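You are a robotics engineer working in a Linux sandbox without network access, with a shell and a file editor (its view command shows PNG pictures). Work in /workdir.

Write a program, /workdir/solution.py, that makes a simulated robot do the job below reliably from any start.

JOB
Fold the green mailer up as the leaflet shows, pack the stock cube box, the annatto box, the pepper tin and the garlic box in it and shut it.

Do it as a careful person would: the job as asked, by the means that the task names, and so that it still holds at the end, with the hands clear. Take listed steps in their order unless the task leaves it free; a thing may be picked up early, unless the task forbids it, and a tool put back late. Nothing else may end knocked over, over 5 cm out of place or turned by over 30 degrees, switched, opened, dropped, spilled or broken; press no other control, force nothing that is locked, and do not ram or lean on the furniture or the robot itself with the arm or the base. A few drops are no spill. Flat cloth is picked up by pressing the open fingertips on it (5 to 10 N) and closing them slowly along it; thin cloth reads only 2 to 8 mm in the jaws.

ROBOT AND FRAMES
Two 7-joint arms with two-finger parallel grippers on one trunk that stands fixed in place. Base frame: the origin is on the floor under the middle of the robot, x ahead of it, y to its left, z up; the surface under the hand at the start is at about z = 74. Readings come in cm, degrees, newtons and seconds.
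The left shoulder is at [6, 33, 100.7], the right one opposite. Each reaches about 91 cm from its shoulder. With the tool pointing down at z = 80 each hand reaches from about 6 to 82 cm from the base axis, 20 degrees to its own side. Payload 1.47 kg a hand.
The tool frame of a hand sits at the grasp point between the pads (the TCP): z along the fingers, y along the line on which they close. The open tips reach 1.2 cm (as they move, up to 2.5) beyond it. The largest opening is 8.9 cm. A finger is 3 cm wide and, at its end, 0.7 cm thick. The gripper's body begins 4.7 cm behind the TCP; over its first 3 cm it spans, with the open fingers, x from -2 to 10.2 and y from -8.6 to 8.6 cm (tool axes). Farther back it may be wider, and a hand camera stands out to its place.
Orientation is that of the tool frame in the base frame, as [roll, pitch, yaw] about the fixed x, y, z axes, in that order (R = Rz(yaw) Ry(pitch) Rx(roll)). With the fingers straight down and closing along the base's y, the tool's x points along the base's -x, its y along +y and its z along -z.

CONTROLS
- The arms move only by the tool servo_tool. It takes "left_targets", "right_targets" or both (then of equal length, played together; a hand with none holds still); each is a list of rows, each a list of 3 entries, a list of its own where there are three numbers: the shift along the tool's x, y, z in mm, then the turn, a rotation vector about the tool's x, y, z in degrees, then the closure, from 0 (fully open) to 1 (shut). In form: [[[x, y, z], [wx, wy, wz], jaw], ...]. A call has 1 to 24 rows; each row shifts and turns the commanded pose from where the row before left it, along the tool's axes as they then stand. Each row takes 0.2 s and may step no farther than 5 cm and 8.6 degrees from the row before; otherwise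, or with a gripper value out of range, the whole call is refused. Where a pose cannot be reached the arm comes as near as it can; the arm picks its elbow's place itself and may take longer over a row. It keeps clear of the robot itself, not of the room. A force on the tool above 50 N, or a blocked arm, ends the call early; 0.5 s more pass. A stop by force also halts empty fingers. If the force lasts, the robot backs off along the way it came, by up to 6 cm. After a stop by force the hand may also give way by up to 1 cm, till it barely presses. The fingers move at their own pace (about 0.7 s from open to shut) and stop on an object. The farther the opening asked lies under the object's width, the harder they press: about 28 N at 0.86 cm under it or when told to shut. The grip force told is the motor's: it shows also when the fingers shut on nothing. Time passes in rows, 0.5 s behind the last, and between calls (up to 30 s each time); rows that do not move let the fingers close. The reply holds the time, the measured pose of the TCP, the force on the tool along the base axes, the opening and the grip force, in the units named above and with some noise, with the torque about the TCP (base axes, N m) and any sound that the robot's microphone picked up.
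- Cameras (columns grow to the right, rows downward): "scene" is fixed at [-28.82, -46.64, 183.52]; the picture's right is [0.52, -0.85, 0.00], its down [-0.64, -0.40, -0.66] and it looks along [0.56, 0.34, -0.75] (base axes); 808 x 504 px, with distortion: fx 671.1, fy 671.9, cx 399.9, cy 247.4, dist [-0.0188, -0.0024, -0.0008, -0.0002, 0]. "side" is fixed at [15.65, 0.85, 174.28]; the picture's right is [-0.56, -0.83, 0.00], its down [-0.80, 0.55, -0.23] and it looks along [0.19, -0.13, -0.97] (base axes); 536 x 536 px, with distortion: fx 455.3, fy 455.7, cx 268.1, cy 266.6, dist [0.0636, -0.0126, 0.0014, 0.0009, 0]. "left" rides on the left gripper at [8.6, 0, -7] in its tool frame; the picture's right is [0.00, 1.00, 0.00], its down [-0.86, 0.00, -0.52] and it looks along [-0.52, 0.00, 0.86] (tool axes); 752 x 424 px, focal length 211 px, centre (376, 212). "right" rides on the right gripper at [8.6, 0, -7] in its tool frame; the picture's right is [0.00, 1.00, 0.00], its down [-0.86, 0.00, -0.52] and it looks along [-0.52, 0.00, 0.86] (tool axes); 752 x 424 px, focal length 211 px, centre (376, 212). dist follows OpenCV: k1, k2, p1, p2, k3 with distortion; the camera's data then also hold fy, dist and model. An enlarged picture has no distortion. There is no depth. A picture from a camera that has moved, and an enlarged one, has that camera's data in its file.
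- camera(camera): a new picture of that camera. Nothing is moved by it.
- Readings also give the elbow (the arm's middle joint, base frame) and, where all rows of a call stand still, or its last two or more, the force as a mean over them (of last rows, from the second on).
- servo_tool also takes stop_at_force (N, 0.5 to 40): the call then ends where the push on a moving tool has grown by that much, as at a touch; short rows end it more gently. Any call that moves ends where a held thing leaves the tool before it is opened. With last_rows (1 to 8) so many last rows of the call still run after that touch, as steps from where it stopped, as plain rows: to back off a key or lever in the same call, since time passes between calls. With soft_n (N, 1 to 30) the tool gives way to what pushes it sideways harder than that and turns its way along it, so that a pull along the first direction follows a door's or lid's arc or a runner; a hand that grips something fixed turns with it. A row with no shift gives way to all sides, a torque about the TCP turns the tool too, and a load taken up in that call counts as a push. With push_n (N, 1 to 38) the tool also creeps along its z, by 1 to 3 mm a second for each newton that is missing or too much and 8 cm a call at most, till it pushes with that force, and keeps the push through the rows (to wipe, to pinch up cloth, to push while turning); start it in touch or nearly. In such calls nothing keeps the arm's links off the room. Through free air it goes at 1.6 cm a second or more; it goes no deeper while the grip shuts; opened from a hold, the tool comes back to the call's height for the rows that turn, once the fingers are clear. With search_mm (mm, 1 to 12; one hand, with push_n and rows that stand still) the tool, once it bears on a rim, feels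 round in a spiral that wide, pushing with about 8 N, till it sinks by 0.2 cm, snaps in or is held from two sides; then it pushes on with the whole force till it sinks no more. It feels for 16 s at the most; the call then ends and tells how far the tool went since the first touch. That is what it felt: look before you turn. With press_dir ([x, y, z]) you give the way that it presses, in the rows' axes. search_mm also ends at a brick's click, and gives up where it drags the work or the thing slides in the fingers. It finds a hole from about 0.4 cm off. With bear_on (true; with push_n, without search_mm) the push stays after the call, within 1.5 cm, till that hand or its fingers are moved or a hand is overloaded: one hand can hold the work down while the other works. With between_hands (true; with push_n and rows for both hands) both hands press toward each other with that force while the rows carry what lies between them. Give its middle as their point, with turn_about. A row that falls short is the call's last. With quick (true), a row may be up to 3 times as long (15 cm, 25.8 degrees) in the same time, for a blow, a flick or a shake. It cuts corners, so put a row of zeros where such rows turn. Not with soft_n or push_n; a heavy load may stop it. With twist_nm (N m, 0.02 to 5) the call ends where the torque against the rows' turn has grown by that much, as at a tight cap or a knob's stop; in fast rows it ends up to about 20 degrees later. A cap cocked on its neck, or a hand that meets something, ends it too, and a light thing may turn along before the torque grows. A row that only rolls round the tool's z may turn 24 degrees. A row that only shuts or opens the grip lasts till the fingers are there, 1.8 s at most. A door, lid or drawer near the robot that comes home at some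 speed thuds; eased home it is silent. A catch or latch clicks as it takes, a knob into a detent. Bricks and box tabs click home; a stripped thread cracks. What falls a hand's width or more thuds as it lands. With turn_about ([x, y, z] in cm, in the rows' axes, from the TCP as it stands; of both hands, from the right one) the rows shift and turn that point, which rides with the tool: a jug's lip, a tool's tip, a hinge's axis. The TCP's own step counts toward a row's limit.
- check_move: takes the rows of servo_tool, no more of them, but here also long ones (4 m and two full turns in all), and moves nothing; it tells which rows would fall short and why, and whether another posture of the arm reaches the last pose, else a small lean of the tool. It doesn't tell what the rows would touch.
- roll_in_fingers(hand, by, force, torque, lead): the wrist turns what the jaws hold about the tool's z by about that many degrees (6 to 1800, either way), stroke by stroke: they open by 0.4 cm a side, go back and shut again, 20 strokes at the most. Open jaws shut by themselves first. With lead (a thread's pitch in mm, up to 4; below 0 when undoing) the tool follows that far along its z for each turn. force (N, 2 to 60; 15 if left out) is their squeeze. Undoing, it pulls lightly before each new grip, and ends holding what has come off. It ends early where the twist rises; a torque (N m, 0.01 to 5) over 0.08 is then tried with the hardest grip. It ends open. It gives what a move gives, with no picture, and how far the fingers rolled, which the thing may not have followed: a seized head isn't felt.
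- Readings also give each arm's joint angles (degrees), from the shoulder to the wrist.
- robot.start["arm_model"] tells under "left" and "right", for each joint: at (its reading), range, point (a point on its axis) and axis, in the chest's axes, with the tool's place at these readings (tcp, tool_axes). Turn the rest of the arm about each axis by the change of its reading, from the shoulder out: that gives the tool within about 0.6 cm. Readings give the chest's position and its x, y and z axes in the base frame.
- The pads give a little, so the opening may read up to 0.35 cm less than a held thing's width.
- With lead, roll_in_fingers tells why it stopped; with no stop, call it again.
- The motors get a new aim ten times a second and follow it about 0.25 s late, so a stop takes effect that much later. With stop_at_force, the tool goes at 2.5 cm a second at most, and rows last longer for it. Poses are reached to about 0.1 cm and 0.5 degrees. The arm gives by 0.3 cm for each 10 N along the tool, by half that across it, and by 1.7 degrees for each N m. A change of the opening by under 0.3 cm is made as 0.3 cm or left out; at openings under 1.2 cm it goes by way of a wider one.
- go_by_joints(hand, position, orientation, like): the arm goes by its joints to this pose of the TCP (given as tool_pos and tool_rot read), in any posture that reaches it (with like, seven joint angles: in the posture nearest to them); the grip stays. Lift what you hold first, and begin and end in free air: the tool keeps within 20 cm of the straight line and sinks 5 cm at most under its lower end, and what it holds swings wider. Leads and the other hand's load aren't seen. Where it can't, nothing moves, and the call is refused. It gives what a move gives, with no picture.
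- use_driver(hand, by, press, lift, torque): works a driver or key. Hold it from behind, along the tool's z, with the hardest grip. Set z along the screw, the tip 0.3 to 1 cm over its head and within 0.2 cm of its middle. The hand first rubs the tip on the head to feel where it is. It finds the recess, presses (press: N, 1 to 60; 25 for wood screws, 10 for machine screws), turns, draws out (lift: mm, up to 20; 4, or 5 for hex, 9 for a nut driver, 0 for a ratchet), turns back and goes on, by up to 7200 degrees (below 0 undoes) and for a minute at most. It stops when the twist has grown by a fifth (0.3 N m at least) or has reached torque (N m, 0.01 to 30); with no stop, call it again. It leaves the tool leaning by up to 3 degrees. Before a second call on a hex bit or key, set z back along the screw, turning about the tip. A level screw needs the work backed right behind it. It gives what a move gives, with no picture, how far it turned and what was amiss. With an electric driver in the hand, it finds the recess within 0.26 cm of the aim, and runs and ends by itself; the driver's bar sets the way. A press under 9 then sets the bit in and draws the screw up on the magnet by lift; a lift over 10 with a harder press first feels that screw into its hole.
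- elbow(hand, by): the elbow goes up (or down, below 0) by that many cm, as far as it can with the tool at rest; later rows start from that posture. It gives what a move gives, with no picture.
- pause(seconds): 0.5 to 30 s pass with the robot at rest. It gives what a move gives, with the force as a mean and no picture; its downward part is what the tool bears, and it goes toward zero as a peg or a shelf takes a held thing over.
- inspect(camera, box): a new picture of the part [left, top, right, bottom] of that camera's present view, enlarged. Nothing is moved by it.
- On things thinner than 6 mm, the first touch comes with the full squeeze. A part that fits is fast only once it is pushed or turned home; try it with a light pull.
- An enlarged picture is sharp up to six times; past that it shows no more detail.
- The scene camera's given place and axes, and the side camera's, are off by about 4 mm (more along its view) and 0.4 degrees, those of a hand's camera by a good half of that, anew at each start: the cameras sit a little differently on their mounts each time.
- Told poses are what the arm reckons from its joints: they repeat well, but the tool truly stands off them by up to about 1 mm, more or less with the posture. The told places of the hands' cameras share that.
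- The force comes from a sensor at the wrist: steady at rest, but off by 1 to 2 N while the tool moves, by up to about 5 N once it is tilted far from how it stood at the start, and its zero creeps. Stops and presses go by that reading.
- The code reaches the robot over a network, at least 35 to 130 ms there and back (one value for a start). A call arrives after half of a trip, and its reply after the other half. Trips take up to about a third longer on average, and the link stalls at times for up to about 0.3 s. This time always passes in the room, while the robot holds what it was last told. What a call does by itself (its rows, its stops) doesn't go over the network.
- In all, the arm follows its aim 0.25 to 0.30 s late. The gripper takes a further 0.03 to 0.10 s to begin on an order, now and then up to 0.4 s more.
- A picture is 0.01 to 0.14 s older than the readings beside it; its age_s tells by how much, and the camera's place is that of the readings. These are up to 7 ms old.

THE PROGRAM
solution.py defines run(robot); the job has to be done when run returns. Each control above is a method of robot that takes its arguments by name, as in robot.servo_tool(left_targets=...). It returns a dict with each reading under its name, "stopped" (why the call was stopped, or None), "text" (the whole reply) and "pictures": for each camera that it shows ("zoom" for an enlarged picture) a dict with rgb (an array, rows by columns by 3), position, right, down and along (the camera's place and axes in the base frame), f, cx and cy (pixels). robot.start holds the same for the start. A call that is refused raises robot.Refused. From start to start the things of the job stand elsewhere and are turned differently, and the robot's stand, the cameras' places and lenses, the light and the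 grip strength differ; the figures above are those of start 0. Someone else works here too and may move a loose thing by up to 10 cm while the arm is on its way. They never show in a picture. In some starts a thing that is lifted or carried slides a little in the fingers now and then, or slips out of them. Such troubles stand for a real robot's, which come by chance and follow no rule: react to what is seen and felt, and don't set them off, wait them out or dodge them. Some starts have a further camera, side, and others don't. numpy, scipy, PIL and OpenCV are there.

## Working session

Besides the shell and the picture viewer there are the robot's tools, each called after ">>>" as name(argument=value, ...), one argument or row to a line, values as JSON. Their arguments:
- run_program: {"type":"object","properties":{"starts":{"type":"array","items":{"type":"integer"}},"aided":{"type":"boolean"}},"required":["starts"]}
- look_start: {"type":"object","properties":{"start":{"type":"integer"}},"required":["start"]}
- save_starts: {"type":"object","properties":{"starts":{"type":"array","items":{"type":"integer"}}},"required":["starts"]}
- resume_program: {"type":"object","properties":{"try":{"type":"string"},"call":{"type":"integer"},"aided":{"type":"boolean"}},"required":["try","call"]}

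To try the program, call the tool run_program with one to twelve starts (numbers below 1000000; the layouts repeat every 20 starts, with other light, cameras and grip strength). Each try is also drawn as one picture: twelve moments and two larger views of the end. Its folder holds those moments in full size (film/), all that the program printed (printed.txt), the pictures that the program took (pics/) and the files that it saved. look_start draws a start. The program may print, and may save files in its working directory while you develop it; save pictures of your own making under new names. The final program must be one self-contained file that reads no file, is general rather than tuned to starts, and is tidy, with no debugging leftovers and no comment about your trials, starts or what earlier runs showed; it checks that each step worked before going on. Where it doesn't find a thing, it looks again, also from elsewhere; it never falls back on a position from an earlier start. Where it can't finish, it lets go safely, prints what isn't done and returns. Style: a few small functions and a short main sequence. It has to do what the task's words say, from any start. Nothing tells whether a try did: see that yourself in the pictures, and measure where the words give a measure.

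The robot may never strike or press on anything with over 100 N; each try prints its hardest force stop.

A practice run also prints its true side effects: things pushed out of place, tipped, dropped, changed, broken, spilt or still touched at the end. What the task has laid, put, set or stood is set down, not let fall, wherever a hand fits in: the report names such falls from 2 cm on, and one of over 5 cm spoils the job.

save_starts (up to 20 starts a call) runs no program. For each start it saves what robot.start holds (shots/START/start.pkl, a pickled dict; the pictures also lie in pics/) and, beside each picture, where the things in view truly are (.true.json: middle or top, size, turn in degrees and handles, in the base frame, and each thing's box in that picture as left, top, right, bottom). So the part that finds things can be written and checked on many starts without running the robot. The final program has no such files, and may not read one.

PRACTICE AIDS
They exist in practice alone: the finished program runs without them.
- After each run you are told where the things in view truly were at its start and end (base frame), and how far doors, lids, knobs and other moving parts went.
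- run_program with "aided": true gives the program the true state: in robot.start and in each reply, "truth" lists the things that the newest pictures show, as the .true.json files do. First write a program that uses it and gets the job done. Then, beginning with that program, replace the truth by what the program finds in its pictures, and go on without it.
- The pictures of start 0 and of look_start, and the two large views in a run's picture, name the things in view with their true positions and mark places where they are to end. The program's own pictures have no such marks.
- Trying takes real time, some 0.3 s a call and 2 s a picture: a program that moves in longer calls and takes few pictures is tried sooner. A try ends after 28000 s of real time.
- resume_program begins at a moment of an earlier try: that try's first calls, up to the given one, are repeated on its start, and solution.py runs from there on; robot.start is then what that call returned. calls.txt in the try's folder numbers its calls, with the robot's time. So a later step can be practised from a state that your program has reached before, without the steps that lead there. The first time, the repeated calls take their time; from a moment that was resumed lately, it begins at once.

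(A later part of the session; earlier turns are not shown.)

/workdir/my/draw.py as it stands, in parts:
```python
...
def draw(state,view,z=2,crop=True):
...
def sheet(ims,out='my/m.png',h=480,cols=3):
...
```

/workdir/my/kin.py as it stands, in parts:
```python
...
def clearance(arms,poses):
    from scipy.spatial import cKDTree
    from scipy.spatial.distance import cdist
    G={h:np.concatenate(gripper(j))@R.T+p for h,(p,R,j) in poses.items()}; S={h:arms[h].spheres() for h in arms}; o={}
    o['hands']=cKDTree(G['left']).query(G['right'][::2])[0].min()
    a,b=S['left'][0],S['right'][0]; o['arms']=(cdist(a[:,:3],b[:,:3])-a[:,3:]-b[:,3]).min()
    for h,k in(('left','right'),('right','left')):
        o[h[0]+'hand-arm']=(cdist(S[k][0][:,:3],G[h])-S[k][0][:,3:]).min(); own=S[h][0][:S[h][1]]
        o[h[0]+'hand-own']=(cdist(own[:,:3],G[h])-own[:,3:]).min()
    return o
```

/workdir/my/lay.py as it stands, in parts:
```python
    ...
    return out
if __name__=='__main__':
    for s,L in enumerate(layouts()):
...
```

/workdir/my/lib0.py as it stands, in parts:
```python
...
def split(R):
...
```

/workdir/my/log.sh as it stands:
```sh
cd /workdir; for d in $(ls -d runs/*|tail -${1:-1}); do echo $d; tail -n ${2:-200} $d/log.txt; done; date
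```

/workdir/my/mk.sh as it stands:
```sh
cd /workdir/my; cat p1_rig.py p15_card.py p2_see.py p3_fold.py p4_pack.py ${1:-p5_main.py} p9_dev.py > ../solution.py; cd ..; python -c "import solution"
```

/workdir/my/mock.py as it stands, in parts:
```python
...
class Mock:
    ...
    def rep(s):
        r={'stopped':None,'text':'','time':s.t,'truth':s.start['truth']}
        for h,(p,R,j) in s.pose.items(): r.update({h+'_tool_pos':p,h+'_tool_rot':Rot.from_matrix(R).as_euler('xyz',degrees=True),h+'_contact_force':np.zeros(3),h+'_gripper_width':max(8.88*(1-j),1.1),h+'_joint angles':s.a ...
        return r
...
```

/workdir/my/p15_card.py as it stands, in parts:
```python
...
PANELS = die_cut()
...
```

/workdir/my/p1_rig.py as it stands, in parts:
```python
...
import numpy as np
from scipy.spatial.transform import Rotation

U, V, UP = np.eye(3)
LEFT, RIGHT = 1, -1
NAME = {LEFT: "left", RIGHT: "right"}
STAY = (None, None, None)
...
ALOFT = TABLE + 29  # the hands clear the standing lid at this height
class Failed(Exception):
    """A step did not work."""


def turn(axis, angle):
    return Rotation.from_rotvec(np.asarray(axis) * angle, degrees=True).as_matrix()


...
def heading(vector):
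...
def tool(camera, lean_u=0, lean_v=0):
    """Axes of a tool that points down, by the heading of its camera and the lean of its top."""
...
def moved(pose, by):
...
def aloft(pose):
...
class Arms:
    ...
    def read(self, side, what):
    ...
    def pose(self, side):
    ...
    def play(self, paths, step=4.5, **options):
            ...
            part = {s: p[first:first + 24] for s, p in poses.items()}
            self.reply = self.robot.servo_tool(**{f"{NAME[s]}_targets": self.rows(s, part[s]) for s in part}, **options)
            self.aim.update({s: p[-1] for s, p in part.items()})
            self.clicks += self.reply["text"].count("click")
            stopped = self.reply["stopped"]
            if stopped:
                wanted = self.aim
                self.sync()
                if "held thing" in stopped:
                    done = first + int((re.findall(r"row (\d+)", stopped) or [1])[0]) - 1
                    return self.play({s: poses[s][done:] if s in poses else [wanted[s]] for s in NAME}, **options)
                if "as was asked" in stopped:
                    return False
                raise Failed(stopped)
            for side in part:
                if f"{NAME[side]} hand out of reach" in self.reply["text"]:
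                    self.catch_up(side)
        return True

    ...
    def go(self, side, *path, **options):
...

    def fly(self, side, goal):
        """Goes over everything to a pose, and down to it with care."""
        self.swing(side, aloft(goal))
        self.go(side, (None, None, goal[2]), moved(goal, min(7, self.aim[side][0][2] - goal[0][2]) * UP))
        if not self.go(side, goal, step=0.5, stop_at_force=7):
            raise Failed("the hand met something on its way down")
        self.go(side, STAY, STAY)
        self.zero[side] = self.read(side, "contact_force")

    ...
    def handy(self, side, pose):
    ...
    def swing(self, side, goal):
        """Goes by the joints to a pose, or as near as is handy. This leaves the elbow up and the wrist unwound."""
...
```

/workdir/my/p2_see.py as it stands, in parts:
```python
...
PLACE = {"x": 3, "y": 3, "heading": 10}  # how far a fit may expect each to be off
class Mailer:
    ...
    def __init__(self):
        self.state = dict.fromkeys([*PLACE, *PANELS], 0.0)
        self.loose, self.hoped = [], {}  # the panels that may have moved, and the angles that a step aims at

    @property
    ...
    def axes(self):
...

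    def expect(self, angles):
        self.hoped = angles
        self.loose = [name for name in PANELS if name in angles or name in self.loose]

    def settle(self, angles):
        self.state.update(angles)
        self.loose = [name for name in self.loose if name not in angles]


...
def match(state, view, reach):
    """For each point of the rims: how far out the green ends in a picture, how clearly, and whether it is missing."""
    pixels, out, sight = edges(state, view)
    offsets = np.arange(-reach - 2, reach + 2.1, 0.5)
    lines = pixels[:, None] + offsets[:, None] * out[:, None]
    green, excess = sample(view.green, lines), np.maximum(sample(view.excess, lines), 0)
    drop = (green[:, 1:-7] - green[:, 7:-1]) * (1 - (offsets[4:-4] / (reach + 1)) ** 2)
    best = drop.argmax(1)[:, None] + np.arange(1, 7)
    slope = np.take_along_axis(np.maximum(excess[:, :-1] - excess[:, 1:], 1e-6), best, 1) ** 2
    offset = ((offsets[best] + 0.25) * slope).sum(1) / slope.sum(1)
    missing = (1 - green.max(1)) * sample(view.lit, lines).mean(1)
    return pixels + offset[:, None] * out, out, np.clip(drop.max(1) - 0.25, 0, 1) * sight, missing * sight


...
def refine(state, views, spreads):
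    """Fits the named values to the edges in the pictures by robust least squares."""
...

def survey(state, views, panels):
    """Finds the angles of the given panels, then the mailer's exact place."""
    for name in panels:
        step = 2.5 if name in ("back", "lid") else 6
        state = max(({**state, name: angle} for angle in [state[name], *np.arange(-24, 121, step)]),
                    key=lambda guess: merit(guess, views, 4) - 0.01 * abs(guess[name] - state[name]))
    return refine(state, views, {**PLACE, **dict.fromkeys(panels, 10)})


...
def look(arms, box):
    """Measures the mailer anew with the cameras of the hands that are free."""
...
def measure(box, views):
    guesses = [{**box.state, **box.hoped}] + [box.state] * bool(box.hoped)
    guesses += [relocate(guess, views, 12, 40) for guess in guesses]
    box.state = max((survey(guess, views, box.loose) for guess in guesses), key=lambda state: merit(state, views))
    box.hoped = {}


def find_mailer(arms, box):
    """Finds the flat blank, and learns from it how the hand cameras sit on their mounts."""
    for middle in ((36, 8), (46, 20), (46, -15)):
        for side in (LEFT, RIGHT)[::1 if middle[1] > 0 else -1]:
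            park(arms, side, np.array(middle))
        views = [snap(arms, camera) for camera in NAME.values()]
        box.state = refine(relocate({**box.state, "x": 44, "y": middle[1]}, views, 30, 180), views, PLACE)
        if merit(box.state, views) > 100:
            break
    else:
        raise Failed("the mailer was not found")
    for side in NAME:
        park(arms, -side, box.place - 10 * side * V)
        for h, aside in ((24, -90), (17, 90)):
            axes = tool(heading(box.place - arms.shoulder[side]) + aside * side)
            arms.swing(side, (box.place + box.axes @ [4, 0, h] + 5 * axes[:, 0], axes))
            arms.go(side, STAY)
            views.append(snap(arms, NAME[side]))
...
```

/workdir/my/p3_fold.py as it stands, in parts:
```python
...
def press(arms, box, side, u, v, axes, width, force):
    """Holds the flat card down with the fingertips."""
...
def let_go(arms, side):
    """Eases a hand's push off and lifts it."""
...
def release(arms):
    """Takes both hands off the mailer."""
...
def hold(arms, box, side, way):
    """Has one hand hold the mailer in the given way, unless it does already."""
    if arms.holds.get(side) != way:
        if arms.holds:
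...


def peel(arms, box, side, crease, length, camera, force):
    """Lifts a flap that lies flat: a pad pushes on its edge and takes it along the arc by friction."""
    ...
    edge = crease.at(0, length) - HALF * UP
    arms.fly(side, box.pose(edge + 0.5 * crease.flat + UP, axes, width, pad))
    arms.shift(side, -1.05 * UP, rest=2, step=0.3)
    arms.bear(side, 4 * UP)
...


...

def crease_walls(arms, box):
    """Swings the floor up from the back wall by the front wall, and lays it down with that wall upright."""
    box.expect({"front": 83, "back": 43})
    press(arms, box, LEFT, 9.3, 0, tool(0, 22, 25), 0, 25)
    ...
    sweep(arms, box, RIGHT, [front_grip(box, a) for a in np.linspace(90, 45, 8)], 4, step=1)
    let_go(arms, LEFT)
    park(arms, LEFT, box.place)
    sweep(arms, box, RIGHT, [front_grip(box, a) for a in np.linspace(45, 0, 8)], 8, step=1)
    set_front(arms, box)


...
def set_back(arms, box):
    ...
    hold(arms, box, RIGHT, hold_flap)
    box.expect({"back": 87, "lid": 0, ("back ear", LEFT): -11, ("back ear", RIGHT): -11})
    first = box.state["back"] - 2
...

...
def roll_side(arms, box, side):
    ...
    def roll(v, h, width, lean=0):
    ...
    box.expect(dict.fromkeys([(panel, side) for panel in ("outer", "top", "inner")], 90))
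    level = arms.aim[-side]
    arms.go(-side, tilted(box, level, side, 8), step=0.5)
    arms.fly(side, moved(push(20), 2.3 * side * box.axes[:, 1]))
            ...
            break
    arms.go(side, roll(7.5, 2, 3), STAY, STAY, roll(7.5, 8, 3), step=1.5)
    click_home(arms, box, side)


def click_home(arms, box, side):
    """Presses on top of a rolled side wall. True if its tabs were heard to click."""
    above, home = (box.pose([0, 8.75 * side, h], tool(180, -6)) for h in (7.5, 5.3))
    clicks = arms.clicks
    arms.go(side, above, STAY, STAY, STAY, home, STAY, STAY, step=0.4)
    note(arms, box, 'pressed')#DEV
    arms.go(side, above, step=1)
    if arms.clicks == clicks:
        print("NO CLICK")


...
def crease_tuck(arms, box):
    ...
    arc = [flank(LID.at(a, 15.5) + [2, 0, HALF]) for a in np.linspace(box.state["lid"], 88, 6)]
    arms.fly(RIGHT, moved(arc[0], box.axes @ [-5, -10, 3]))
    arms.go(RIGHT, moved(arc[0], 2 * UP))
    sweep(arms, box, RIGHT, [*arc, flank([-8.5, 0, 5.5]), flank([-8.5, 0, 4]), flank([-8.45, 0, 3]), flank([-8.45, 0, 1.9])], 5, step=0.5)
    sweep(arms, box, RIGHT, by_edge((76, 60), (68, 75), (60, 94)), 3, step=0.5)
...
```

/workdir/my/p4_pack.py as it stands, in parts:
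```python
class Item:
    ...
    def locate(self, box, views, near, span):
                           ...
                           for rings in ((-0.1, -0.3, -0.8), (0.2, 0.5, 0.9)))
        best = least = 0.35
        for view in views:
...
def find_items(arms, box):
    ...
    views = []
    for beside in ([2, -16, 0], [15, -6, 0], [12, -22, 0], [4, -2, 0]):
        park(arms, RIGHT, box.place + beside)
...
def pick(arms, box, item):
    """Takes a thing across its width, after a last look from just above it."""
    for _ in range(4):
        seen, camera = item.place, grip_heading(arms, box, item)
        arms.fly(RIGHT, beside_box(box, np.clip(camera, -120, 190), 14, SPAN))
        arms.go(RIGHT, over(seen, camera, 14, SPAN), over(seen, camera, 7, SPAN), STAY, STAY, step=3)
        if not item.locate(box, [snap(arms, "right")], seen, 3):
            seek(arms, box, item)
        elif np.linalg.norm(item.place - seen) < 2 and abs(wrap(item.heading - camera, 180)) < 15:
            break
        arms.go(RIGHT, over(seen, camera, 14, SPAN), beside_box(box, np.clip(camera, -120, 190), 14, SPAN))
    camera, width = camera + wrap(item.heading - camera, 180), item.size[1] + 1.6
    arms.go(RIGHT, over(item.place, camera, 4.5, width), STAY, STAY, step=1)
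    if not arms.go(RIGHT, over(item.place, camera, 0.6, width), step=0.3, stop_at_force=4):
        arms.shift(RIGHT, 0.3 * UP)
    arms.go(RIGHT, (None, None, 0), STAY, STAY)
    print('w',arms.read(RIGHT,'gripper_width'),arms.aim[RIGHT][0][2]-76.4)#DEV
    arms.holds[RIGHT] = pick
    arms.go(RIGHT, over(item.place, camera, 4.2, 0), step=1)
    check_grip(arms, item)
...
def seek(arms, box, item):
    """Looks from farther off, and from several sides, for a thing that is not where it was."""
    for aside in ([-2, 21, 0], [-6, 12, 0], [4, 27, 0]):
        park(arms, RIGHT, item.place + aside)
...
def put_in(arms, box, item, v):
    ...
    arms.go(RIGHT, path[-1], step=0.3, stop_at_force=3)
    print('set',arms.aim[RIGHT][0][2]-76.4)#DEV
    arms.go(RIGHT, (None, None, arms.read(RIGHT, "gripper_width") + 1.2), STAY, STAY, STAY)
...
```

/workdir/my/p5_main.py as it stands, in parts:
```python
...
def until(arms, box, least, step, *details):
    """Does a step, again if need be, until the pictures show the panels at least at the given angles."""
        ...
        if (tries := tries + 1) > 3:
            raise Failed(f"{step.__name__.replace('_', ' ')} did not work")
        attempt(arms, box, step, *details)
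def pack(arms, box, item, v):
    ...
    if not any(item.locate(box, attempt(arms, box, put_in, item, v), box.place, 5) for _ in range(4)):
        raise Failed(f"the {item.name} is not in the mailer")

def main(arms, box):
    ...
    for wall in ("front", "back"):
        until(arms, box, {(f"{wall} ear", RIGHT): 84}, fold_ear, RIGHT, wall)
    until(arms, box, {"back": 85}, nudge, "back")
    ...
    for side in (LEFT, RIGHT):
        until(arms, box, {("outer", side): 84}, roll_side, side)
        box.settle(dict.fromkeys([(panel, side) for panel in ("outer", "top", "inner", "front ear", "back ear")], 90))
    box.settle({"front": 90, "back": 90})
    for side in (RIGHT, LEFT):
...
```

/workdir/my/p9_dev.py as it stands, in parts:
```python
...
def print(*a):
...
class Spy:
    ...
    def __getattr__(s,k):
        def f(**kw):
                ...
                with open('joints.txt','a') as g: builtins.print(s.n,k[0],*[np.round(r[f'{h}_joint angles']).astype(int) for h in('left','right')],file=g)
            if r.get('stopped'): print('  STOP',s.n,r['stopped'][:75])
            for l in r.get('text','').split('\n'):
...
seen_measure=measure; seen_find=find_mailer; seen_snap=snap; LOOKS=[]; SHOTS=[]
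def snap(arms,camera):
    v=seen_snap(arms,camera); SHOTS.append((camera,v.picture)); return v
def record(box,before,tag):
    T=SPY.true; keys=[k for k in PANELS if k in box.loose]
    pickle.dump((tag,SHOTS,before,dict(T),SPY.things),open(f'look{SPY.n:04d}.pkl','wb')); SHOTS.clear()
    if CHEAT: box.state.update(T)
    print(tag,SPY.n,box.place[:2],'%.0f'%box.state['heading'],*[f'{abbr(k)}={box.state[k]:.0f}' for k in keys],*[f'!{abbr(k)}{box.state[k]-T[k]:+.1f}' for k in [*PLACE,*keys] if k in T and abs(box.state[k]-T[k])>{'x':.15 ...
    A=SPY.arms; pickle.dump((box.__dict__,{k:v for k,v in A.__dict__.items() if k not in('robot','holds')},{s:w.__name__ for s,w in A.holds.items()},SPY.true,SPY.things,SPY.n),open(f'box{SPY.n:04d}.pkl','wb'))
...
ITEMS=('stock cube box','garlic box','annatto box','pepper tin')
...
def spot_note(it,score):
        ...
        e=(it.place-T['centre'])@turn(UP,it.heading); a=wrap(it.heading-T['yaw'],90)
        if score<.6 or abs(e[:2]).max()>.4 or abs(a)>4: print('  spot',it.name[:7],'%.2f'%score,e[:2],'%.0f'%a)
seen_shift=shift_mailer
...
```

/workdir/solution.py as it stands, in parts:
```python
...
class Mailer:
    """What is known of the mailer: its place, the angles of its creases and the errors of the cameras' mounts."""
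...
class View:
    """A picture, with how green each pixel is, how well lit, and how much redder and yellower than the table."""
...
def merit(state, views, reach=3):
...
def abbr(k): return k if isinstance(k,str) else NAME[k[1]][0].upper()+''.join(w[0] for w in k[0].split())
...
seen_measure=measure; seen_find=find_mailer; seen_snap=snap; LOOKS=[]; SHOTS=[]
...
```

>>> run_program(
  starts=[11,14,12],
  aided=true,
)

```text
start 11: the program ran to its end; ended at 138 s after 82 calls; force stops 0; side effects: none; picture: runs/060_start11/film.png
truly, at the start (base frame, cm): green mailer middle [44.8, 21.9, 74.1], turned -111.0 degrees; stock cube box middle [55.4, -18.9, 75.8], turned 102.0 degrees; green mailer inside top [45.2, 21.8, 74.3], turned -111.0 degrees; annatto box middle [48.7, -20.8, 75.8], turned 95.0 degrees; pepper tin middle [41.6, -21.2, 75.8], turned 101.0 degrees; garlic box middle [34.9, -23.1, 75.8], turned 97.0 degrees; seasoning board middle [44.5, -21.1, 75.6], turned 99.0 degrees; green mailer right outer wall middle [40.4, 10.5, 74.1], turned to -0.0 degrees (shut 90.0, open 0.0); green mailer right back ear middle [48.4, 8.4, 74.1], turned to 0.0 degrees (shut 90.0, open 0.0); green mailer right wall top middle [39.3, 7.4, 74.1], turned to 0.0 degrees (shut 90.0, open 0.0); green mailer back wall middle [52.6, 19.0, 74.1], turned to -0.0 degrees (shut 90.0, open 0.0); green mailer right front ear middle [33.1, 14.2, 74.1], turned to -0.0 degrees (shut 90.0, open 0.0); green mailer right inner wall middle [38.2, 4.5, 74.1], turned to 0.0 degrees (shut 90.0, open 0.0); green mailer front wall middle [37.1, 24.9, 74.1], turned to 0.0 degrees (shut 90.0, open 0.0); green mailer right lid wing middle [56.5, 6.4, 74.1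], turned to 0.0 degrees (shut 90.0, open 0.0); green mailer lid middle [60.2, 16.1, 74.1], turned to -0.0 degrees (shut 90.0, open 0.0)
truly, at the end (base frame, cm): green mailer middle [44.9, 21.9, 74.2], turned -111.0 degrees; stock cube box middle [55.4, -18.9, 75.8], turned 102.0 degrees; green mailer inside top [45.3, 21.8, 74.3], turned -111.0 degrees; annatto box middle [48.7, -20.8, 75.8], turned 95.0 degrees; pepper tin middle [41.6, -21.2, 75.8], turned 101.0 degrees; garlic box middle [34.9, -23.1, 75.8], turned 97.0 degrees; green mailer left inner wall middle [51.5, 39.4, 74.2], turned to -0.0 degrees (shut 90.0, open 0.0); green mailer left wall top middle [50.4, 36.4, 74.2], turned to -0.0 degrees (shut 90.0, open 0.0); green mailer right back ear middle [48.5, 8.4, 74.2], turned to 0.1 degrees (shut 90.0, open 0.0); green mailer right inner wall middle [38.3, 4.5, 74.2], turned to -0.0 degrees (shut 90.0, open 0.0); green mailer left front ear middle [41.3, 35.5, 74.2], turned to 0.0 degrees (shut 90.0, open 0.0); green mailer left outer wall middle [49.2, 33.4, 74.2], turned to 0.0 degrees (shut 90.0, open 0.0); green mailer right wall top middle [39.4, 7.5, 74.2], turned to -0.0 degrees (shut 90.0, open 0.0); green mailer right lid wing middle [56.7, 6.4, 74.2], turned to 0.2 degrees (shut 90.0, open 0.0); green mailer right outer wall middle [40.5, 10.5, 74.2], turned to 0.0 degrees (shut 90.0, open 0.0); green mailer left back ear middle [56.6, 29.7, 74.2], turned to 0.1 degrees (shut 90.0, open 0.0)
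truly, parts that move: green mailer right outer wall turns from 90 (shut) to 0 (open) degrees: -0 at the start, -0 to -0 on the way, 0 at the end; green mailer right back ear turns from 90 (shut) to 0 (open) degrees: 0 at the start, 0 to 0.1 on the way, 0.1 at the end; green mailer right wall top turns from 90 (shut) to 0 (open) degrees: 0 at the start, 0 to 0 on the way, -0 at the end; green mailer back wall turns from 90 (shut) to 0 (open) degrees: -0 at the start, -0 to -0 on the way, -0 at the end; green mailer right front ear turns from 90 (shut) to 0 (open) degrees: -0 at the start, -0 to -0 on the way, -0 at the end; green mailer right inner wall turns from 90 (shut) to 0 (open) degrees: 0 at the start, 0 to 0 on the way, -0 at the end; green mailer front wall turns from 90 (shut) to 0 (open) degrees: 0 at the start, 0 to 0 on the way, -0 at the end; green mailer right lid wing turns from 90 (shut) to 0 (open) degrees: 0 at the start, 0 to 0.2 on the way, 0.2 at the end

start 14: the program ran to its end; ended at 133 s after 80 calls; force stops 0; side effects: none; picture: runs/060_start14/film.png
truly, at the start (base frame, cm): green mailer middle [31.1, 28.2, 74.1], turned -87.0 degrees; stock cube box middle [60.0, -3.4, 75.8], turned 100.0 degrees; green mailer inside top [31.5, 28.2, 74.3], turned -87.0 degrees; annatto box middle [53.1, -5.1, 75.8], turned 93.0 degrees; pepper tin middle [46.1, -5.2, 75.8], turned 99.0 degrees; garlic box middle [39.2, -6.8, 75.8], turned 95.0 degrees; seasoning board middle [48.9, -5.2, 75.6], turned 97.0 degrees; green mailer back wall middle [39.4, 28.6, 74.1], turned to -0.0 degrees (shut 90.0, open 0.0); green mailer right back ear middle [39.9, 17.3, 74.1], turned to 0.0 degrees (shut 90.0, open 0.0);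 green mailer lid middle [47.6, 29.0, 74.1], turned to -0.0 degrees (shut 90.0, open 0.0); green mailer right outer wall middle [31.8, 15.9, 74.1], turned to -0.0 degrees (shut 90.0, open 0.0); green mailer right lid wing middle [48.2, 18.7, 74.1], turned to 0.0 degrees (shut 90.0, open 0.0); green mailer right inner wall middle [32.1, 9.5, 74.1], turned to 0.0 degrees (shut 90.0, open 0.0); green mailer left back ear middle [38.7, 39.9, 74.1], turned to 0.0 degrees (shut 90.0, open 0.0); green mailer right wall top middle [32.0, 12.7, 74.1], turned to 0.0 degrees (shut 90.0, open 0.0); green mailer front wall middle [22.9, 27.7, 74.1], turned to 0.0 degrees (shut 90.0, open 0.0)
truly, at the end (base frame, cm): green mailer middle [31.1, 28.3, 74.2], turned -87.0 degrees; stock cube box middle [60.0, -3.4, 75.8], turned 100.0 degrees; green mailer inside top [31.5, 28.3, 74.3], turned -87.0 degrees; annatto box middle [53.1, -5.1, 75.8], turned 93.0 degrees; pepper tin middle [46.1, -5.2, 75.8], turned 99.0 degrees; garlic box middle [39.2, -6.8, 75.8], turned 95.0 degrees; green mailer right inner wall middle [32.1, 9.6, 74.2], turned to -0.0 degrees (shut 90.0, open 0.0); green mailer left inner wall middle [30.1, 46.9, 74.2], turned to -0.0 degrees (shut 90.0, open 0.0); green mailer right wall top middle [31.9, 12.8, 74.2], turned to -0.0 degrees (shut 90.0, open 0.0); green mailer left wall top middle [30.3, 43.7, 74.2], turned to -0.0 degrees (shut 90.0, open 0.0); green mailer right outer wall middle [31.8, 16.0, 74.2], turned to 0.0 degrees (shut 90.0, open 0.0); green mailer left outer wall middle [30.4, 40.5, 74.2], turned to 0.0 degrees (shut 90.0, open 0.0); green mailer left back ear middle [38.6, 40.0, 74.2], turned to 0.2 degrees (shut 90.0, open 0.0);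 green mailer right back ear middle [39.9, 17.3, 74.2], turned to 0.2 degrees (shut 90.0, open 0.0); green mailer right front ear middle [23.6, 16.5, 74.2], turned to 0.0 degrees (shut 90.0, open 0.0); green mailer left front ear middle [22.3, 39.2, 74.2], turned to 0.0 degrees (shut 90.0, open 0.0)
truly, parts that move: green mailer back wall turns from 90 (shut) to 0 (open) degrees: -0 at the start, -0 to -0 on the way, -0 at the end; green mailer right back ear turns from 90 (shut) to 0 (open) degrees: 0 at the start, 0 to 0.2 on the way, 0.2 at the end; green mailer lid turns from 90 (shut) to 0 (open) degrees: -0 at the start, -0 to 0.1 on the way, 0.1 at the end; green mailer right outer wall turns from 90 (shut) to 0 (open) degrees: -0 at the start, -0 to -0 on the way, 0 at the end; green mailer right lid wing turns from 90 (shut) to 0 (open) degrees: 0 at the start, 0 to 0.3 on the way, 0.3 at the end; green mailer right inner wall turns from 90 (shut) to 0 (open) degrees: 0 at the start, 0 to 0 on the way, -0 at the end; green mailer left back ear turns from 90 (shut) to 0 (open) degrees: 0 at the start, 0 to 0.2 on the way, 0.2 at the end; green mailer right wall top turns from 90 (shut) to 0 (open) degrees: 0 at the start, 0 to 0 on the way, -0 at the end

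start 12: the program ran to its end; ended at 1272 s after 569 calls; force stops 0; side effects: none; picture: runs/060_start12/film.png
truly, at the start (base frame, cm): green mailer middle [33.1, 4.7, 74.1], turned -98.0 degrees; stock cube box middle [42.6, -21.6, 75.8], turned -90.0 degrees; green mailer inside top [33.5, 4.7, 74.3], turned -98.0 degrees; annatto box middle [49.7, -21.1, 75.8], turned -97.0 degrees; pepper tin middle [56.6, -22.3, 75.8], turned -91.0 degrees; garlic box middle [63.6, -21.8, 75.8], turned -95.0 degrees; green mailer left back ear middle [42.9, 14.8, 74.1], turned to 0.0 degrees (shut 90.0, open 0.0); green mailer left lid wing middle [51.0, 12.5, 74.1], turned to 0.0 degrees (shut 90.0, open 0.0); green mailer back wall middle [41.3, 3.5, 74.1], turned to -0.0 degrees (shut 90.0, open 0.0); green mailer lid middle [49.4, 2.3, 74.1], turned to -0.0 degrees (shut 90.0, open 0.0); seasoning board middle [53.8, -21.7, 75.6], turned -93.0 degrees; green mailer left outer wall middle [34.9, 16.8, 74.1], turned to -0.0 degrees (shut 90.0, open 0.0); green mailer left wall top middle [35.4, 20.0, 74.1], turned to 0.0 degrees (shut 90.0, open 0.0); green mailer left inner wall middle [35.9, 23.2, 74.1], turned to 0.0 degrees (shut 90.0, open 0.0); green mailer tuck flap middle [57.1, 1.2, 74.1], turned to -0.0 degrees (shut 90.0, open 0.0); green mailer left front ear middle [26.7, 17.2, 74.1], turned to -0.0 degrees (shut 90.0, open 0.0)
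truly, at the end (base frame, cm): green mailer middle [35.9, 18.4, 74.1], turned -72.0 degrees; stock cube box middle [34.8, 21.5, 75.1], turned 17.0 degrees; green mailer inside top [36.3, 18.5, 74.3], turned -72.0 degrees; annatto box middle [37.0, 15.9, 75.1], turned 17.0 degrees; pepper tin middle [37.5, 16.1, 76.8], turned -162.0 degrees; garlic box middle [35.0, 21.6, 76.8], turned -162.0 degrees; green mailer right wall top middle [38.7, 9.8, 80.0], turned to 87.4 degrees (shut 90.0, open 0.0); green mailer left wall top middle [33.1, 27.0, 80.0], turned to 81.9 degrees (shut 90.0, open 0.0); green mailer right front ear middle [35.8, 8.9, 77.0], turned to 89.5 degrees (shut 90.0, open 0.0); green mailer right lid wing middle [38.4, 10.7, 77.7], turned to 93.0 degrees (shut 90.0, open 0.0); green mailer right outer wall middle [38.8, 9.5, 77.1], turned to 89.5 degrees (shut 90.0, open 0.0); green mailer left back ear middle [36.0, 27.9, 76.9], turned to 89.5 degrees (shut 90.0, open 0.0); green mailer right inner wall middle [38.6, 10.2, 77.1], turned to 91.9 degrees (shut 90.0, open 0.0); green mailer left lid wing middle [33.5, 26.1, 77.7], turned to 94.9 degrees (shut 90.0, open 0.0); green mailer left outer wall middle [33.0, 27.3, 77.1], turned to 89.6 degrees (shut 90.0, open 0.0); green mailer left inner wall middle [33.3, 26.6, 77.2], turned to 97.3 degrees (shut 90.0, open 0.0)
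truly, parts that move: green mailer left back ear turns from 90 (shut) to 0 (open) degrees: 0 at the start, -8.1 to 153.6 on the way, 89.5 at the end; green mailer left lid wing turns from 90 (shut) to 0 (open) degrees: 0 at the start, 0 to 160.2 on the way, 94.9 at the end; green mailer back wall turns from 90 (shut) to 0 (open) degrees: -0 at the start, -0 to 144.9 on the way, 91.3 at the end; green mailer lid turns from 90 (shut) to 0 (open) degrees: -0 at the start, -6.4 to 90.2 on the way, 90.2 at the end; green mailer left outer wall turns from 90 (shut) to 0 (open) degrees: -0 at the start, -0 to 90.6 on the way, 89.6 at the end; green mailer left wall top turns from 90 (shut) to 0 (open) degrees: 0 at the start, 0 to 89 on the way, 81.9 at the end; green mailer left inner wall turns from 90 (shut) to 0 (open) degrees: 0 at the start, 0 to 109.6 on the way, 97.3 at the end; green mailer tuck flap turns from 90 (shut) to 0 (open) degrees: -0 at the start, -0 to 113.5 on the way, 89.4 at the end
```

```bash
cd /workdir && cat > my/brief.sh <<'E'
# brief.sh nruns : steps, vision errors and troubles only
cd /workdir; for d in $(ls -dtr runs/*|tail -${1:-1}); do echo "== $d"; python - $d <<'P'
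import sys,re
o=[]
for l in open(sys.argv[1]+'/log.txt'):
    l=l.rstrip()
    if l.startswith('STEP'): o.append('|'+l[5:].replace('fold_','').replace(' -1','R').replace(' 1 ','L'))
    elif re.match('LOOK|FIND|ITEMS',l):
        if '!' in l: o.append('<'+l.split()[1]+' '+' '.join(w[1:] for w in l.split() if w[0]=='!')+'>')
    elif 'held thing' in l: o.append('*')
    elif 'HEARD' in l: o.append(l.split('heard:')[-1].strip("' "))
    elif re.match(r'  (STOP|MOVED|SHORT|spot|w )|[^ ]',l) and not re.match('mounts|SPOT|Traceback',l) and 'as was asked' not in l and 'grown' not in l: o.append('\n'*(len(l)>40)+l.strip()[:150])
print(' '.join(o))
P
done; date
E
sh my/brief.sh 3
```

```text
== runs/060_start14
spot stock c 0.61 [ 0.  -0.5] -0 |32 crease_walls 
Trying again: it found no way there; nothing moved |48 crease_walls 
Trying again: it found no way there; nothing moved |62 crease_walls 
Trying again: it found no way there; nothing moved 
<run_path>.Failed: crease walls did not work
== runs/060_start11
|33 crease_walls 
Trying again: it found no way there; nothing moved |49 crease_walls 
Trying again: it found no way there; nothing moved |64 crease_walls 
Trying again: it found no way there; nothing moved 
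<run_path>.Failed: crease walls did not work
== runs/060_start12
spot garlic  0.71 [-0.   0.4] -4 |32 crease_walls |81 set_back * |143 earR front <162 y-0.2> |162 earR back |175 nudge back * <184 Rfe-3.9 Rbe+3.1> <202 y+0.3 Rfe-3.9> |202 earLfront * <211 front-4.2 Rfe-93.3> <229 y+0.3 Rfe-92.9> |229 earLback <242 y+0.3 Rfe-92.8> |242 roll_side 1 w 0.91 click, click <263 y+0.3 Lfe-4.2 Lbe-4.1 Lo+10.1 Lt+13.3 Li-5.9 Rfe-92.8 Rbe-2.9> |263 roll_sideR <271 Rfe-6.5 Rbe-3.8> w 0.91 click, click <297 x+0.2 y-0.2 Rfe-3.7 Rbe-2.8 Ro-16.6 Rt-87.6 Ri-90.9> |297 roll_sideR w 0.94 NO CLICK <318 y-0.2 Rfe-5.7 Rbe-2.7 Ro-17.2 Rt-87.1 Ri-91.2> |318 roll_sideR w 0.94 NO CLICK <339 y-0.2 Rfe-4.9 Rbe-4.2 Ro+27.2 Rt-95.3 Ri-3.4> |339 wingR |351 wing 1 <376 x+0.2 y+0.2> <386 Rw-3.1> <390 Lw-2.8 Rw-2.8> |390 put_in stock cube box 3 spot stock c 0.77 [-1.  -0.2] -3 
STOP 398 stopped in row 14 (right hand): the force on the tool changed by as much as w 3.39 1.4599999999999937 <406 x+0.2 y+0.3 Rw-2.8> 
STOP 408 stopped in row 16 (right hand): the force on the tool changed by as much as set 0.7999999999999972 <416 Rw-2.7> spot stock c 0.58 [-1.9  0.4] 11 |416 put_in annatto box -3 
MOVED 421 annatto box [49.7, -21.1, 75.8] [45.0, -19.5, 75.8] spot annatto 0.37 [0.8 0.9] 9 spot annatto 0.69 [ 0.  -0.4] -4 
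STOP 440 stopped in row 14 (right hand): the force on the tool changed by as much as w 3.6 1.4399999999999977 <448 y+0.3 Rw-2.7> 
STOP 450 stopped in row 16 (right hand): the force on the tool changed by as much as set 0.7599999999999909 <458 Rw-2.9> |458 put_in pepper tin -3 
STOP 466 stopped in row 14 (right hand): the force on the tool changed by as much as w 3.6 1.4299999999999926 <474 x+0.2 y+0.3 Rw-2.9> 
STOP 476 stopped in row 10 (right hand): the force on the tool changed by as much as set 2.4799999999999898 <484 Rw-2.9> spot pepper  0.88 [0.6 0.6] -1 |484 put_in garlic box 3 spot garlic  0.88 [ 0.4 -0.1] 1 
STOP 492 stopped in row 14 (right hand): the force on the tool changed by as much as w 3.43 1.4499999999999886 <500 x+0.2 y+0.3 Rw-2.9> 
STOP 502 stopped in row 11 (right hand): the force on the tool changed by as much as set 2.4799999999999898 <510 Rw-2.9> spot garlic  0.60 [ 0.3 -0.3] -8 |510 lower_lid |524 crease_tuck <546 lid+2.9 tuck-5.0 Lw+15.3> |546 tuck_in * <569 lid+22.5 tuck-27.8 Lw-17.1 Rw-13.3> DONE
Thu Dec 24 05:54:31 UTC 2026
```

```bash
cd /workdir && cp solution.py my/sol_060.py; ls runs/060_start12/film | tr '\n' ' '; cat > my/ev.py <<'E'
# ev.py <glob> [draw calls...] : offline re-run of the looks
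from draw import *; import pickle,glob,time,multiprocessing
def load(f):
    tag,shots,before,T,things=pickle.load(open(f,'rb')); return tag,shots,before,T
def one(f):
    tag,shots,before,T=load(f)
    if tag!='LOOK': return
    box=S.Mailer(); box.__dict__.update(before); B=pickle.load(open(f.replace('look','box'),'rb')); n=2-len(B[2])
    fs=sorted(glob.glob(f[:-8]+'*.pkl')); P=load(fs[fs.index(f)-1])[3]
    box.state.update({k:P[k] for k in box.loose if k in P and abs(P[k]-box.state[k])>6})
    views=[S.View(*s) for s in shots[-n:]]; t=time.time(); hoped=box.hoped; S.seen_measure(box,views)
    return f,box.state,{**box.state,**T},views if DRAW else None,hoped,box.loose,time.time()-t
DRAW=[int(a) for a in sys.argv[2:]]
if __name__=='__main__':
    fs=[f for f in sorted(glob.glob(f'runs/{sys.argv[1]}/look*.pkl')) if not DRAW or int(f[-8:-4]) in DRAW]; ims=[]; last=None; ts=[]
    for r in multiprocessing.Pool(2).imap(one,fs):
        if not r: continue
        f,s,T,views,hoped,loose,t=r; ts.append(t)
        e=[f'{S.abbr(k)}{"*"*(k in hoped)}{s[k]-T[k]:+.{int(k in S.PLACE)}f}' for k in [*S.PLACE,*loose] if abs(s[k]-T[k])>{'x':.24,'y':.24,'heading':1.2,'back':2.5,'lid':3}.get(k,4)]
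        if e or DRAW: print('\n'+f[5:-13] if f[:-13]!=last else '',f'<{int(f[-8:-4])}',*e,*(['%.0f/%.0f'%(S.merit(s,views),S.merit(T,views))] if DRAW else []),end='>'); last=f[:-13]
        if DRAW: ims+=[draw(T,v,3) for v in views]
    if DRAW: sheet(ims,h=380,cols=3)
    print('\nlooks',len(ts),'max %.1fs'%max(ts))
E
export OMP_NUM_THREADS=1 OPENBLAS_NUM_THREADS=1; python my/ev.py 060_start12 211 263 297 546 569
```

```text
00_0s.png 01_39s.png 02_86s.png 03_126s.png 04_191s.png 05_280s.png 06_437s.png 07_614s.png 08_757s.png 09_887s.png 10_1096s.png 11_1272s.png 
060_start12 <211 front-4 Rfe-93 206/195> <263 y+0.3 Lfe-4 Lbe-4 Lo*+10 Lt*+13 Li*-6 95/52> <297 Rfe-5 Rbe-5 Rt*+8 120/84> <546 tuck*-5 Lw+15 73/73> <569 lid*+23 tuck*-28 Lw-17 Rw-13 193/162>
looks 5 max 4.2s
```

View /workdir/my/m.png

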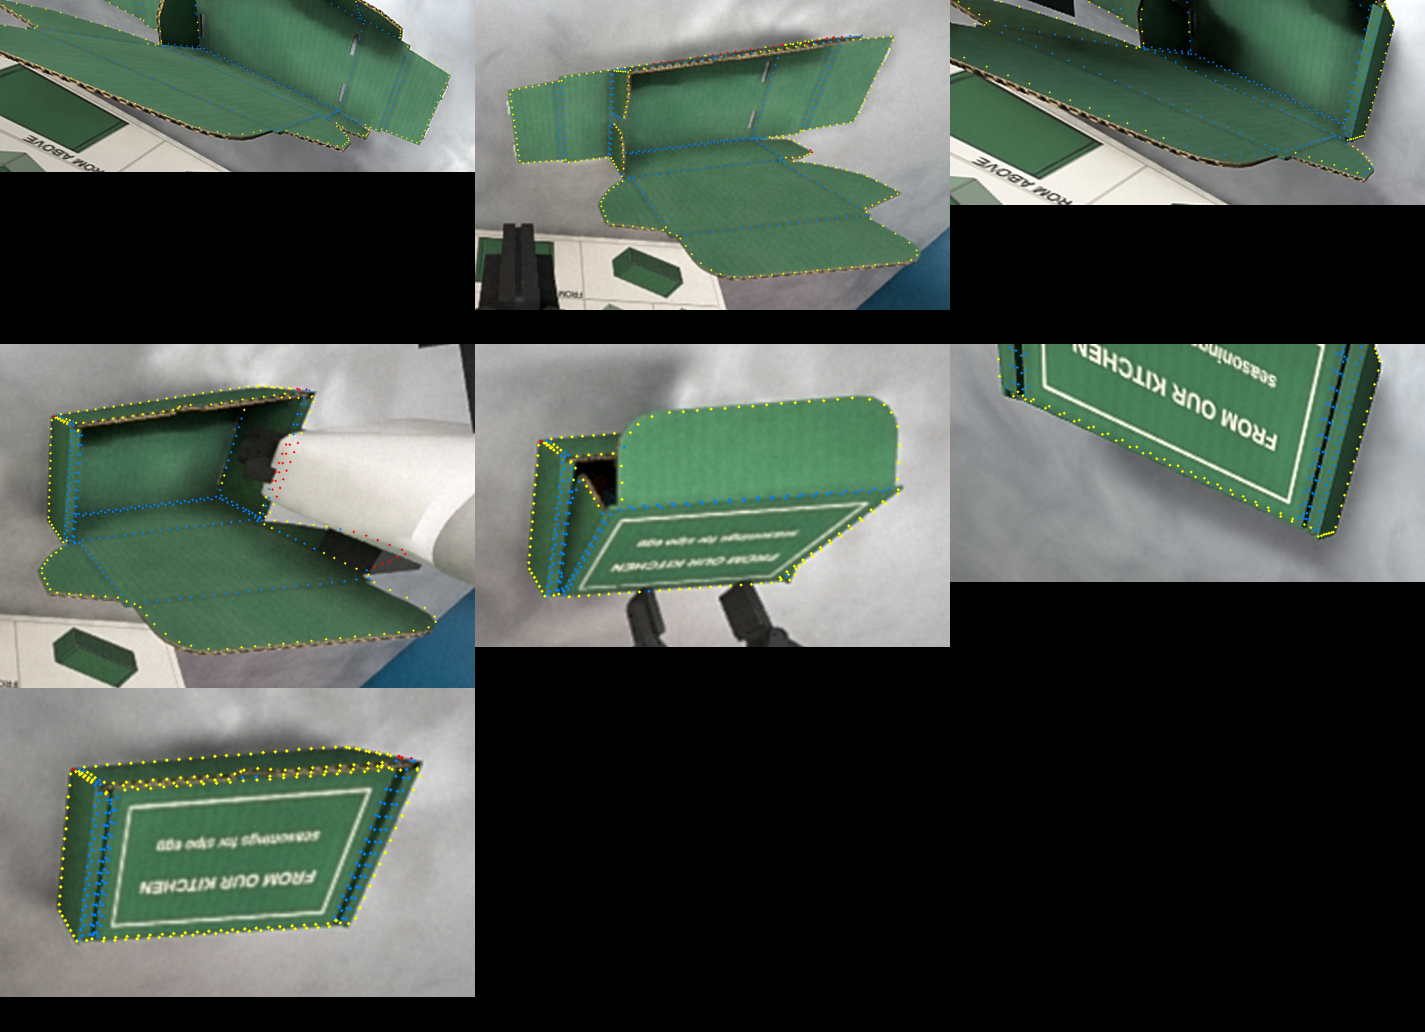

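```bash
cd /workdir && cat > my/ed.py <<'E'
class F:
    def __init__(s,n): s.p=f'/workdir/my/{n}.py'; s.s=open(s.p).read()
    def rep(s,a,b):
        assert a in s.s,(s.p,a); s.s=s.s.replace(a,b); open(s.p,'w').write(s.s); return s
    def cut(s,a,b,new):
        i=s.s.index(a); j=s.s.index(b,i) if b else len(s.s); s.s=s.s[:i]+new+s.s[j:]; open(s.p,'w').write(s.s); return s
rig,card,see,fold,pack,main,dev,mock=map(F,('p1_rig','p15_card','p2_see','p3_fold','p4_pack','p5_main','p9_dev','mock'))
E
cd my; python - <<'E'
from ed import *
see.rep("""        self.loose, self.hoped = [], {}  # the panels that may have moved, and the angles that a step aims at
""","""        self.loose = ["back", "front", "lid"]  # the panels that any step may move
        self.hoped = {}  # the angles that the present step aims at
        self.home = None  # where the blank lay
""").cut("    def expect(","    def settle","")
see.rep("""    missing = (1 - green.max(1))""","""    found, clear = pixels + offset[:, None] * out, np.clip(drop.max(1) - 0.25, 0, 1) * sight
    seen = np.flatnonzero(clear)
    rivals = (cdist(found[seen], found[seen]) < 4) & (out[seen] @ out[seen].T > 0.7)
    claim = np.exp(-2 * np.abs(offset[seen]))
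    clear[seen] *= claim / (rivals @ claim)  # rims that meet the same edge share it
    missing = (1 - green.max(1))""").rep("return pixels + offset[:, None] * out, out, np.clip(drop.max(1) - 0.25, 0, 1) * sight, missing","return found, out, clear, missing")
rig.rep("from scipy.spatial.transform","from scipy.spatial.distance import cdist\nfrom scipy.spatial.transform")
see.cut("def survey","def snap",'''def survey(state, views, worked, loose):
    """Finds the angles of the panels that were worked on, then the exact place and the angles of the loose ones."""
    for name in worked:
        angles = np.arange(-5, 93, 2.5) if name in ("back", "lid") else np.arange(-24, 109, 6)
        state = max(({**state, name: angle} for angle in [state[name], *angles]),
                    key=lambda guess: merit(guess, views, 4) - 0.02 * abs(guess[name] - state[name]))
    return refine(state, views, {**PLACE, **dict.fromkeys([*worked, *loose], 4)})


def park(arms, side, place):
    """Lifts a hand to its own side of a place, from where its camera sees it."""
    place = np.r_[place[:2] + [-3 - 3 * side, 21 * side], ALOFT]
    goal = arms.handy(side, (place, tool(heading(place - arms.shoulder[side]) + 156)))
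    if np.linalg.norm(arms.aim[side][0] - goal[0]) > 2:
        arms.swing(side, goal)
    arms.go(side, (None, None, 0), STAY)


''')
see.rep("survey(guess, views, box.loose) for guess in guesses), key","survey(guess, views, box.hoped, box.loose) for guess in guesses),\n                    key")
see.rep("merit(box.state, views) > 100","merit(box.state, views) > 50").rep("((36, 8), (46, 20), (46, -15))","((40, 10), (48, 22), (48, -15))")
import re
fold.s=re.sub(r"box\.expect\((.*)\)\n",r"box.hoped = \1\n",fold.s)
fold.rep('''    box.hoped = dict.fromkeys([(panel, side) for panel in ("outer", "top", "inner")], 90)\n''','')
fold.rep('{"front": 83, "back": 43}','{"back": 43, "front": 83}').rep('{"back": 87, "lid": 0, ','{"back": 87, ')
fold.rep('''    if arms.clicks == clicks:
        print("NO CLICK")
''','''    if arms.clicks > clicks:
        box.settle({(panel, side): 90 for panel in ("outer", "top", "inner", "front ear", "back ear")})
''').rep("Presses on top of a rolled side wall. True if its tabs were heard to click.","Presses on top of a rolled side wall, and listens for its tabs to click.")
fold.rep("""            break
    arms.go(side, roll(7.5, 2, 3), STAY, STAY, roll(7.5, 8, 3), step=1.5)
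    click_home(arms, box, side)
""","""            break
    else:
        raise Stuck(f"the {NAME[side]} wall does not roll home")
    arms.go(side, roll(7.5, 2, 3), STAY, STAY, roll(7.5, 8, 3), step=1.5)
    box.settle({("outer", side): 90, ("top", side): 72, ("inner", side): 107})
""")
fold.rep("""    clicks = arms.clicks
    arms.go(side, above, STAY, STAY, STAY, home, STAY, STAY, step=0.4)
""","""    arms.fly(side, above)
    arms.go(side, home, STAY, STAY, step=0.4)
""").rep("if arms.clicks > clicks:","if arms.clicks:").rep("    level = arms.aim[-side]\n","    level, arms.clicks = arms.aim[-side], 0\n")
fold.rep("""    arms.fly(side, box.pose(edge + 0.5 * crease.flat + UP, axes, width, pad))
""","""    arms.fly(side, box.pose(edge + 0.5 * crease.flat + UP, axes, width, pad), 14 * side * box.axes[:, 1])
""").rep("""    arms.fly(RIGHT, moved(arc[0], box.axes @ [-5, -10, 3]))
    arms.go(RIGHT, moved(arc[0], 2 * UP))
""","""    arms.fly(RIGHT, moved(arc[0], box.axes @ [-3, -6, 2]), -6 * box.axes[:, 1])
    arms.go(RIGHT, moved(arc[0], 2 * UP))
""")
fold.cut("    if arms.holds.get(side) != way:","def peel",'''    for _ in range(4):
        if arms.holds.get(side) == way:
            return
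        if arms.holds:
            release(arms)
            look(arms, box)
        seen = box.place
        arms.holds[side] = way
        way(arms, box, side)
        look(arms, box)
        if np.linalg.norm(box.place - seen) > 1:
            release(arms)
            look(arms, box)
    raise Failed("the mailer does not stay in its place")


''')
fold.rep('''def crease_walls(''','''def hold_back(arms, box, side):
    """Holds the flat back wall down."""
    press(arms, box, side, 9.3, 0, tool(0, 22, 25), 0, 25)


def crease_walls(''').rep('''    box.hoped = {"back": 43, "front": 83}
    press(arms, box, LEFT, 9.3, 0, tool(0, 22, 25), 0, 25)
''','''    hold(arms, box, LEFT, hold_back)
    box.hoped = {"back": 43, "front": 83}
''').rep("    let_go(arms, LEFT)\n","    let_go(arms, LEFT)\n    del arms.holds[LEFT]\n")
rig.rep('''def turn(axis''','''class Stuck(Exception):
    """The job cannot go on."""


def turn(axis''').rep('"""A step did not work."""','"""A step did not work, but may be tried again."""')
rig.cut("    def fly(","        if not self.go(side, goal, step=0.5",'''    def fly(self, side, goal, aside=0):
        """Goes over everything to a pose, and down to it with care; the first part of the way down may lie aside."""
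        self.swing(side, aloft(moved(goal, aside)))
        above = moved(goal, min(7, self.aim[side][0][2] - goal[0][2]) * UP)
        self.go(side, (None, None, goal[2]), moved(above, aside), above)
''')
main.rep('raise Failed(f"{step','raise Stuck(f"{step').rep('raise Failed(f"the {item','raise Stuck(f"the {item').rep(": 84}, fold_ear",": 80}, fold_ear")
main.cut("        box.settle(dict.fromkeys","    box.settle({",'        until(arms, box, {("top", side): 90}, click_home, side)\n').rep('("outer", side): 84','("outer", side): 90')
pack.rep("best = least = 0.35","best = least = 0.42").rep('''"right")], seen, 3):''','''"right")], seen, 11):''').rep("([2, -16, 0], [15, -6, 0], [12, -22, 0], [4, -2, 0])","([4, -16, 0], [17, -6, 0], [14, -22, 0], [6, -2, 0])").rep("([-2, 21, 0], [-6, 12, 0], [4, 27, 0])","([0, 21, 0], [-4, 12, 0], [6, 27, 0])")
pack.rep("    print('w',arms.read(RIGHT,'gripper_width'),arms.aim[RIGHT][0][2]-76.4)#DEV","    print('   grip',arms.read(RIGHT,'gripper_width'),'%.1f'%(arms.aim[RIGHT][0][2]-76.4))#DEV").rep("print('set',arms.aim[RIGHT][0][2]-76.4)","print('set %.1f'%(arms.aim[RIGHT][0][2]-76.4))")
dev.rep("keys=[k for k in PANELS if k in box.loose]","keys=[k for k in PANELS if k in box.loose or before and k in before['hoped']]").rep("{'x':.15,'y':.15,'heading':.9}.get(k,2.5)","{'x':.24,'y':.24,'heading':1.2,'back':2.5,'lid':3}.get(k,4)").rep("score<.6 or abs(e[:2]).max()>.4 or abs(a)>4","score<.5 or it.place@V<SPY.true['y']-12 and (abs(e[:2]*[.5,1]).max()>.6 or abs(a)>6)")
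dev.rep("if r.get('stopped'):","if r.get('stopped') and 'as was asked' not in r['stopped']:")
mock.rep("r={'stopped':None,'text':''","r={'stopped':None,'text':'click'")
E
cd ..; sh my/mk.sh; export OMP_NUM_THREADS=1 OPENBLAS_NUM_THREADS=1;  python my/mock.py 9 11 14 19 4 17 2>&1 | grep -v '^[0-9]'
```

```text
crease_walls/lift:r arms 11:2 19:2 9:1|rhand-arm 9:4 11:4 19:3 14:2 4:1 17:1
look/park:l lJ4 9:3 14:3
fold_ear:r hands 9:0 11:0 14:0 19:0 4:0 17:0
fold_ear:l arms 9:1|lJ4 9:4 14:4
fold_wing:r rhand-arm 9:1 11:1 14:1 19:1 4:1 17:1
crease_tuck:r arms 9:1 11:1 14:1 19:1|rhand-arm 11:0 19:0
crease_walls:r rhand-arm 11:0
roll_side:l lJ7 11:3 19:2
set_back:l lJ4 14:7|lhand-own 14:1|arms 14:1|lhand-arm 17:1
set_back/release:l arms 14:1
set_back/release:r arms 14:1
tuck_in:r arms 19:1
tuck_in/release:r arms 19:1
tuck_in/release:l arms 19:1
```

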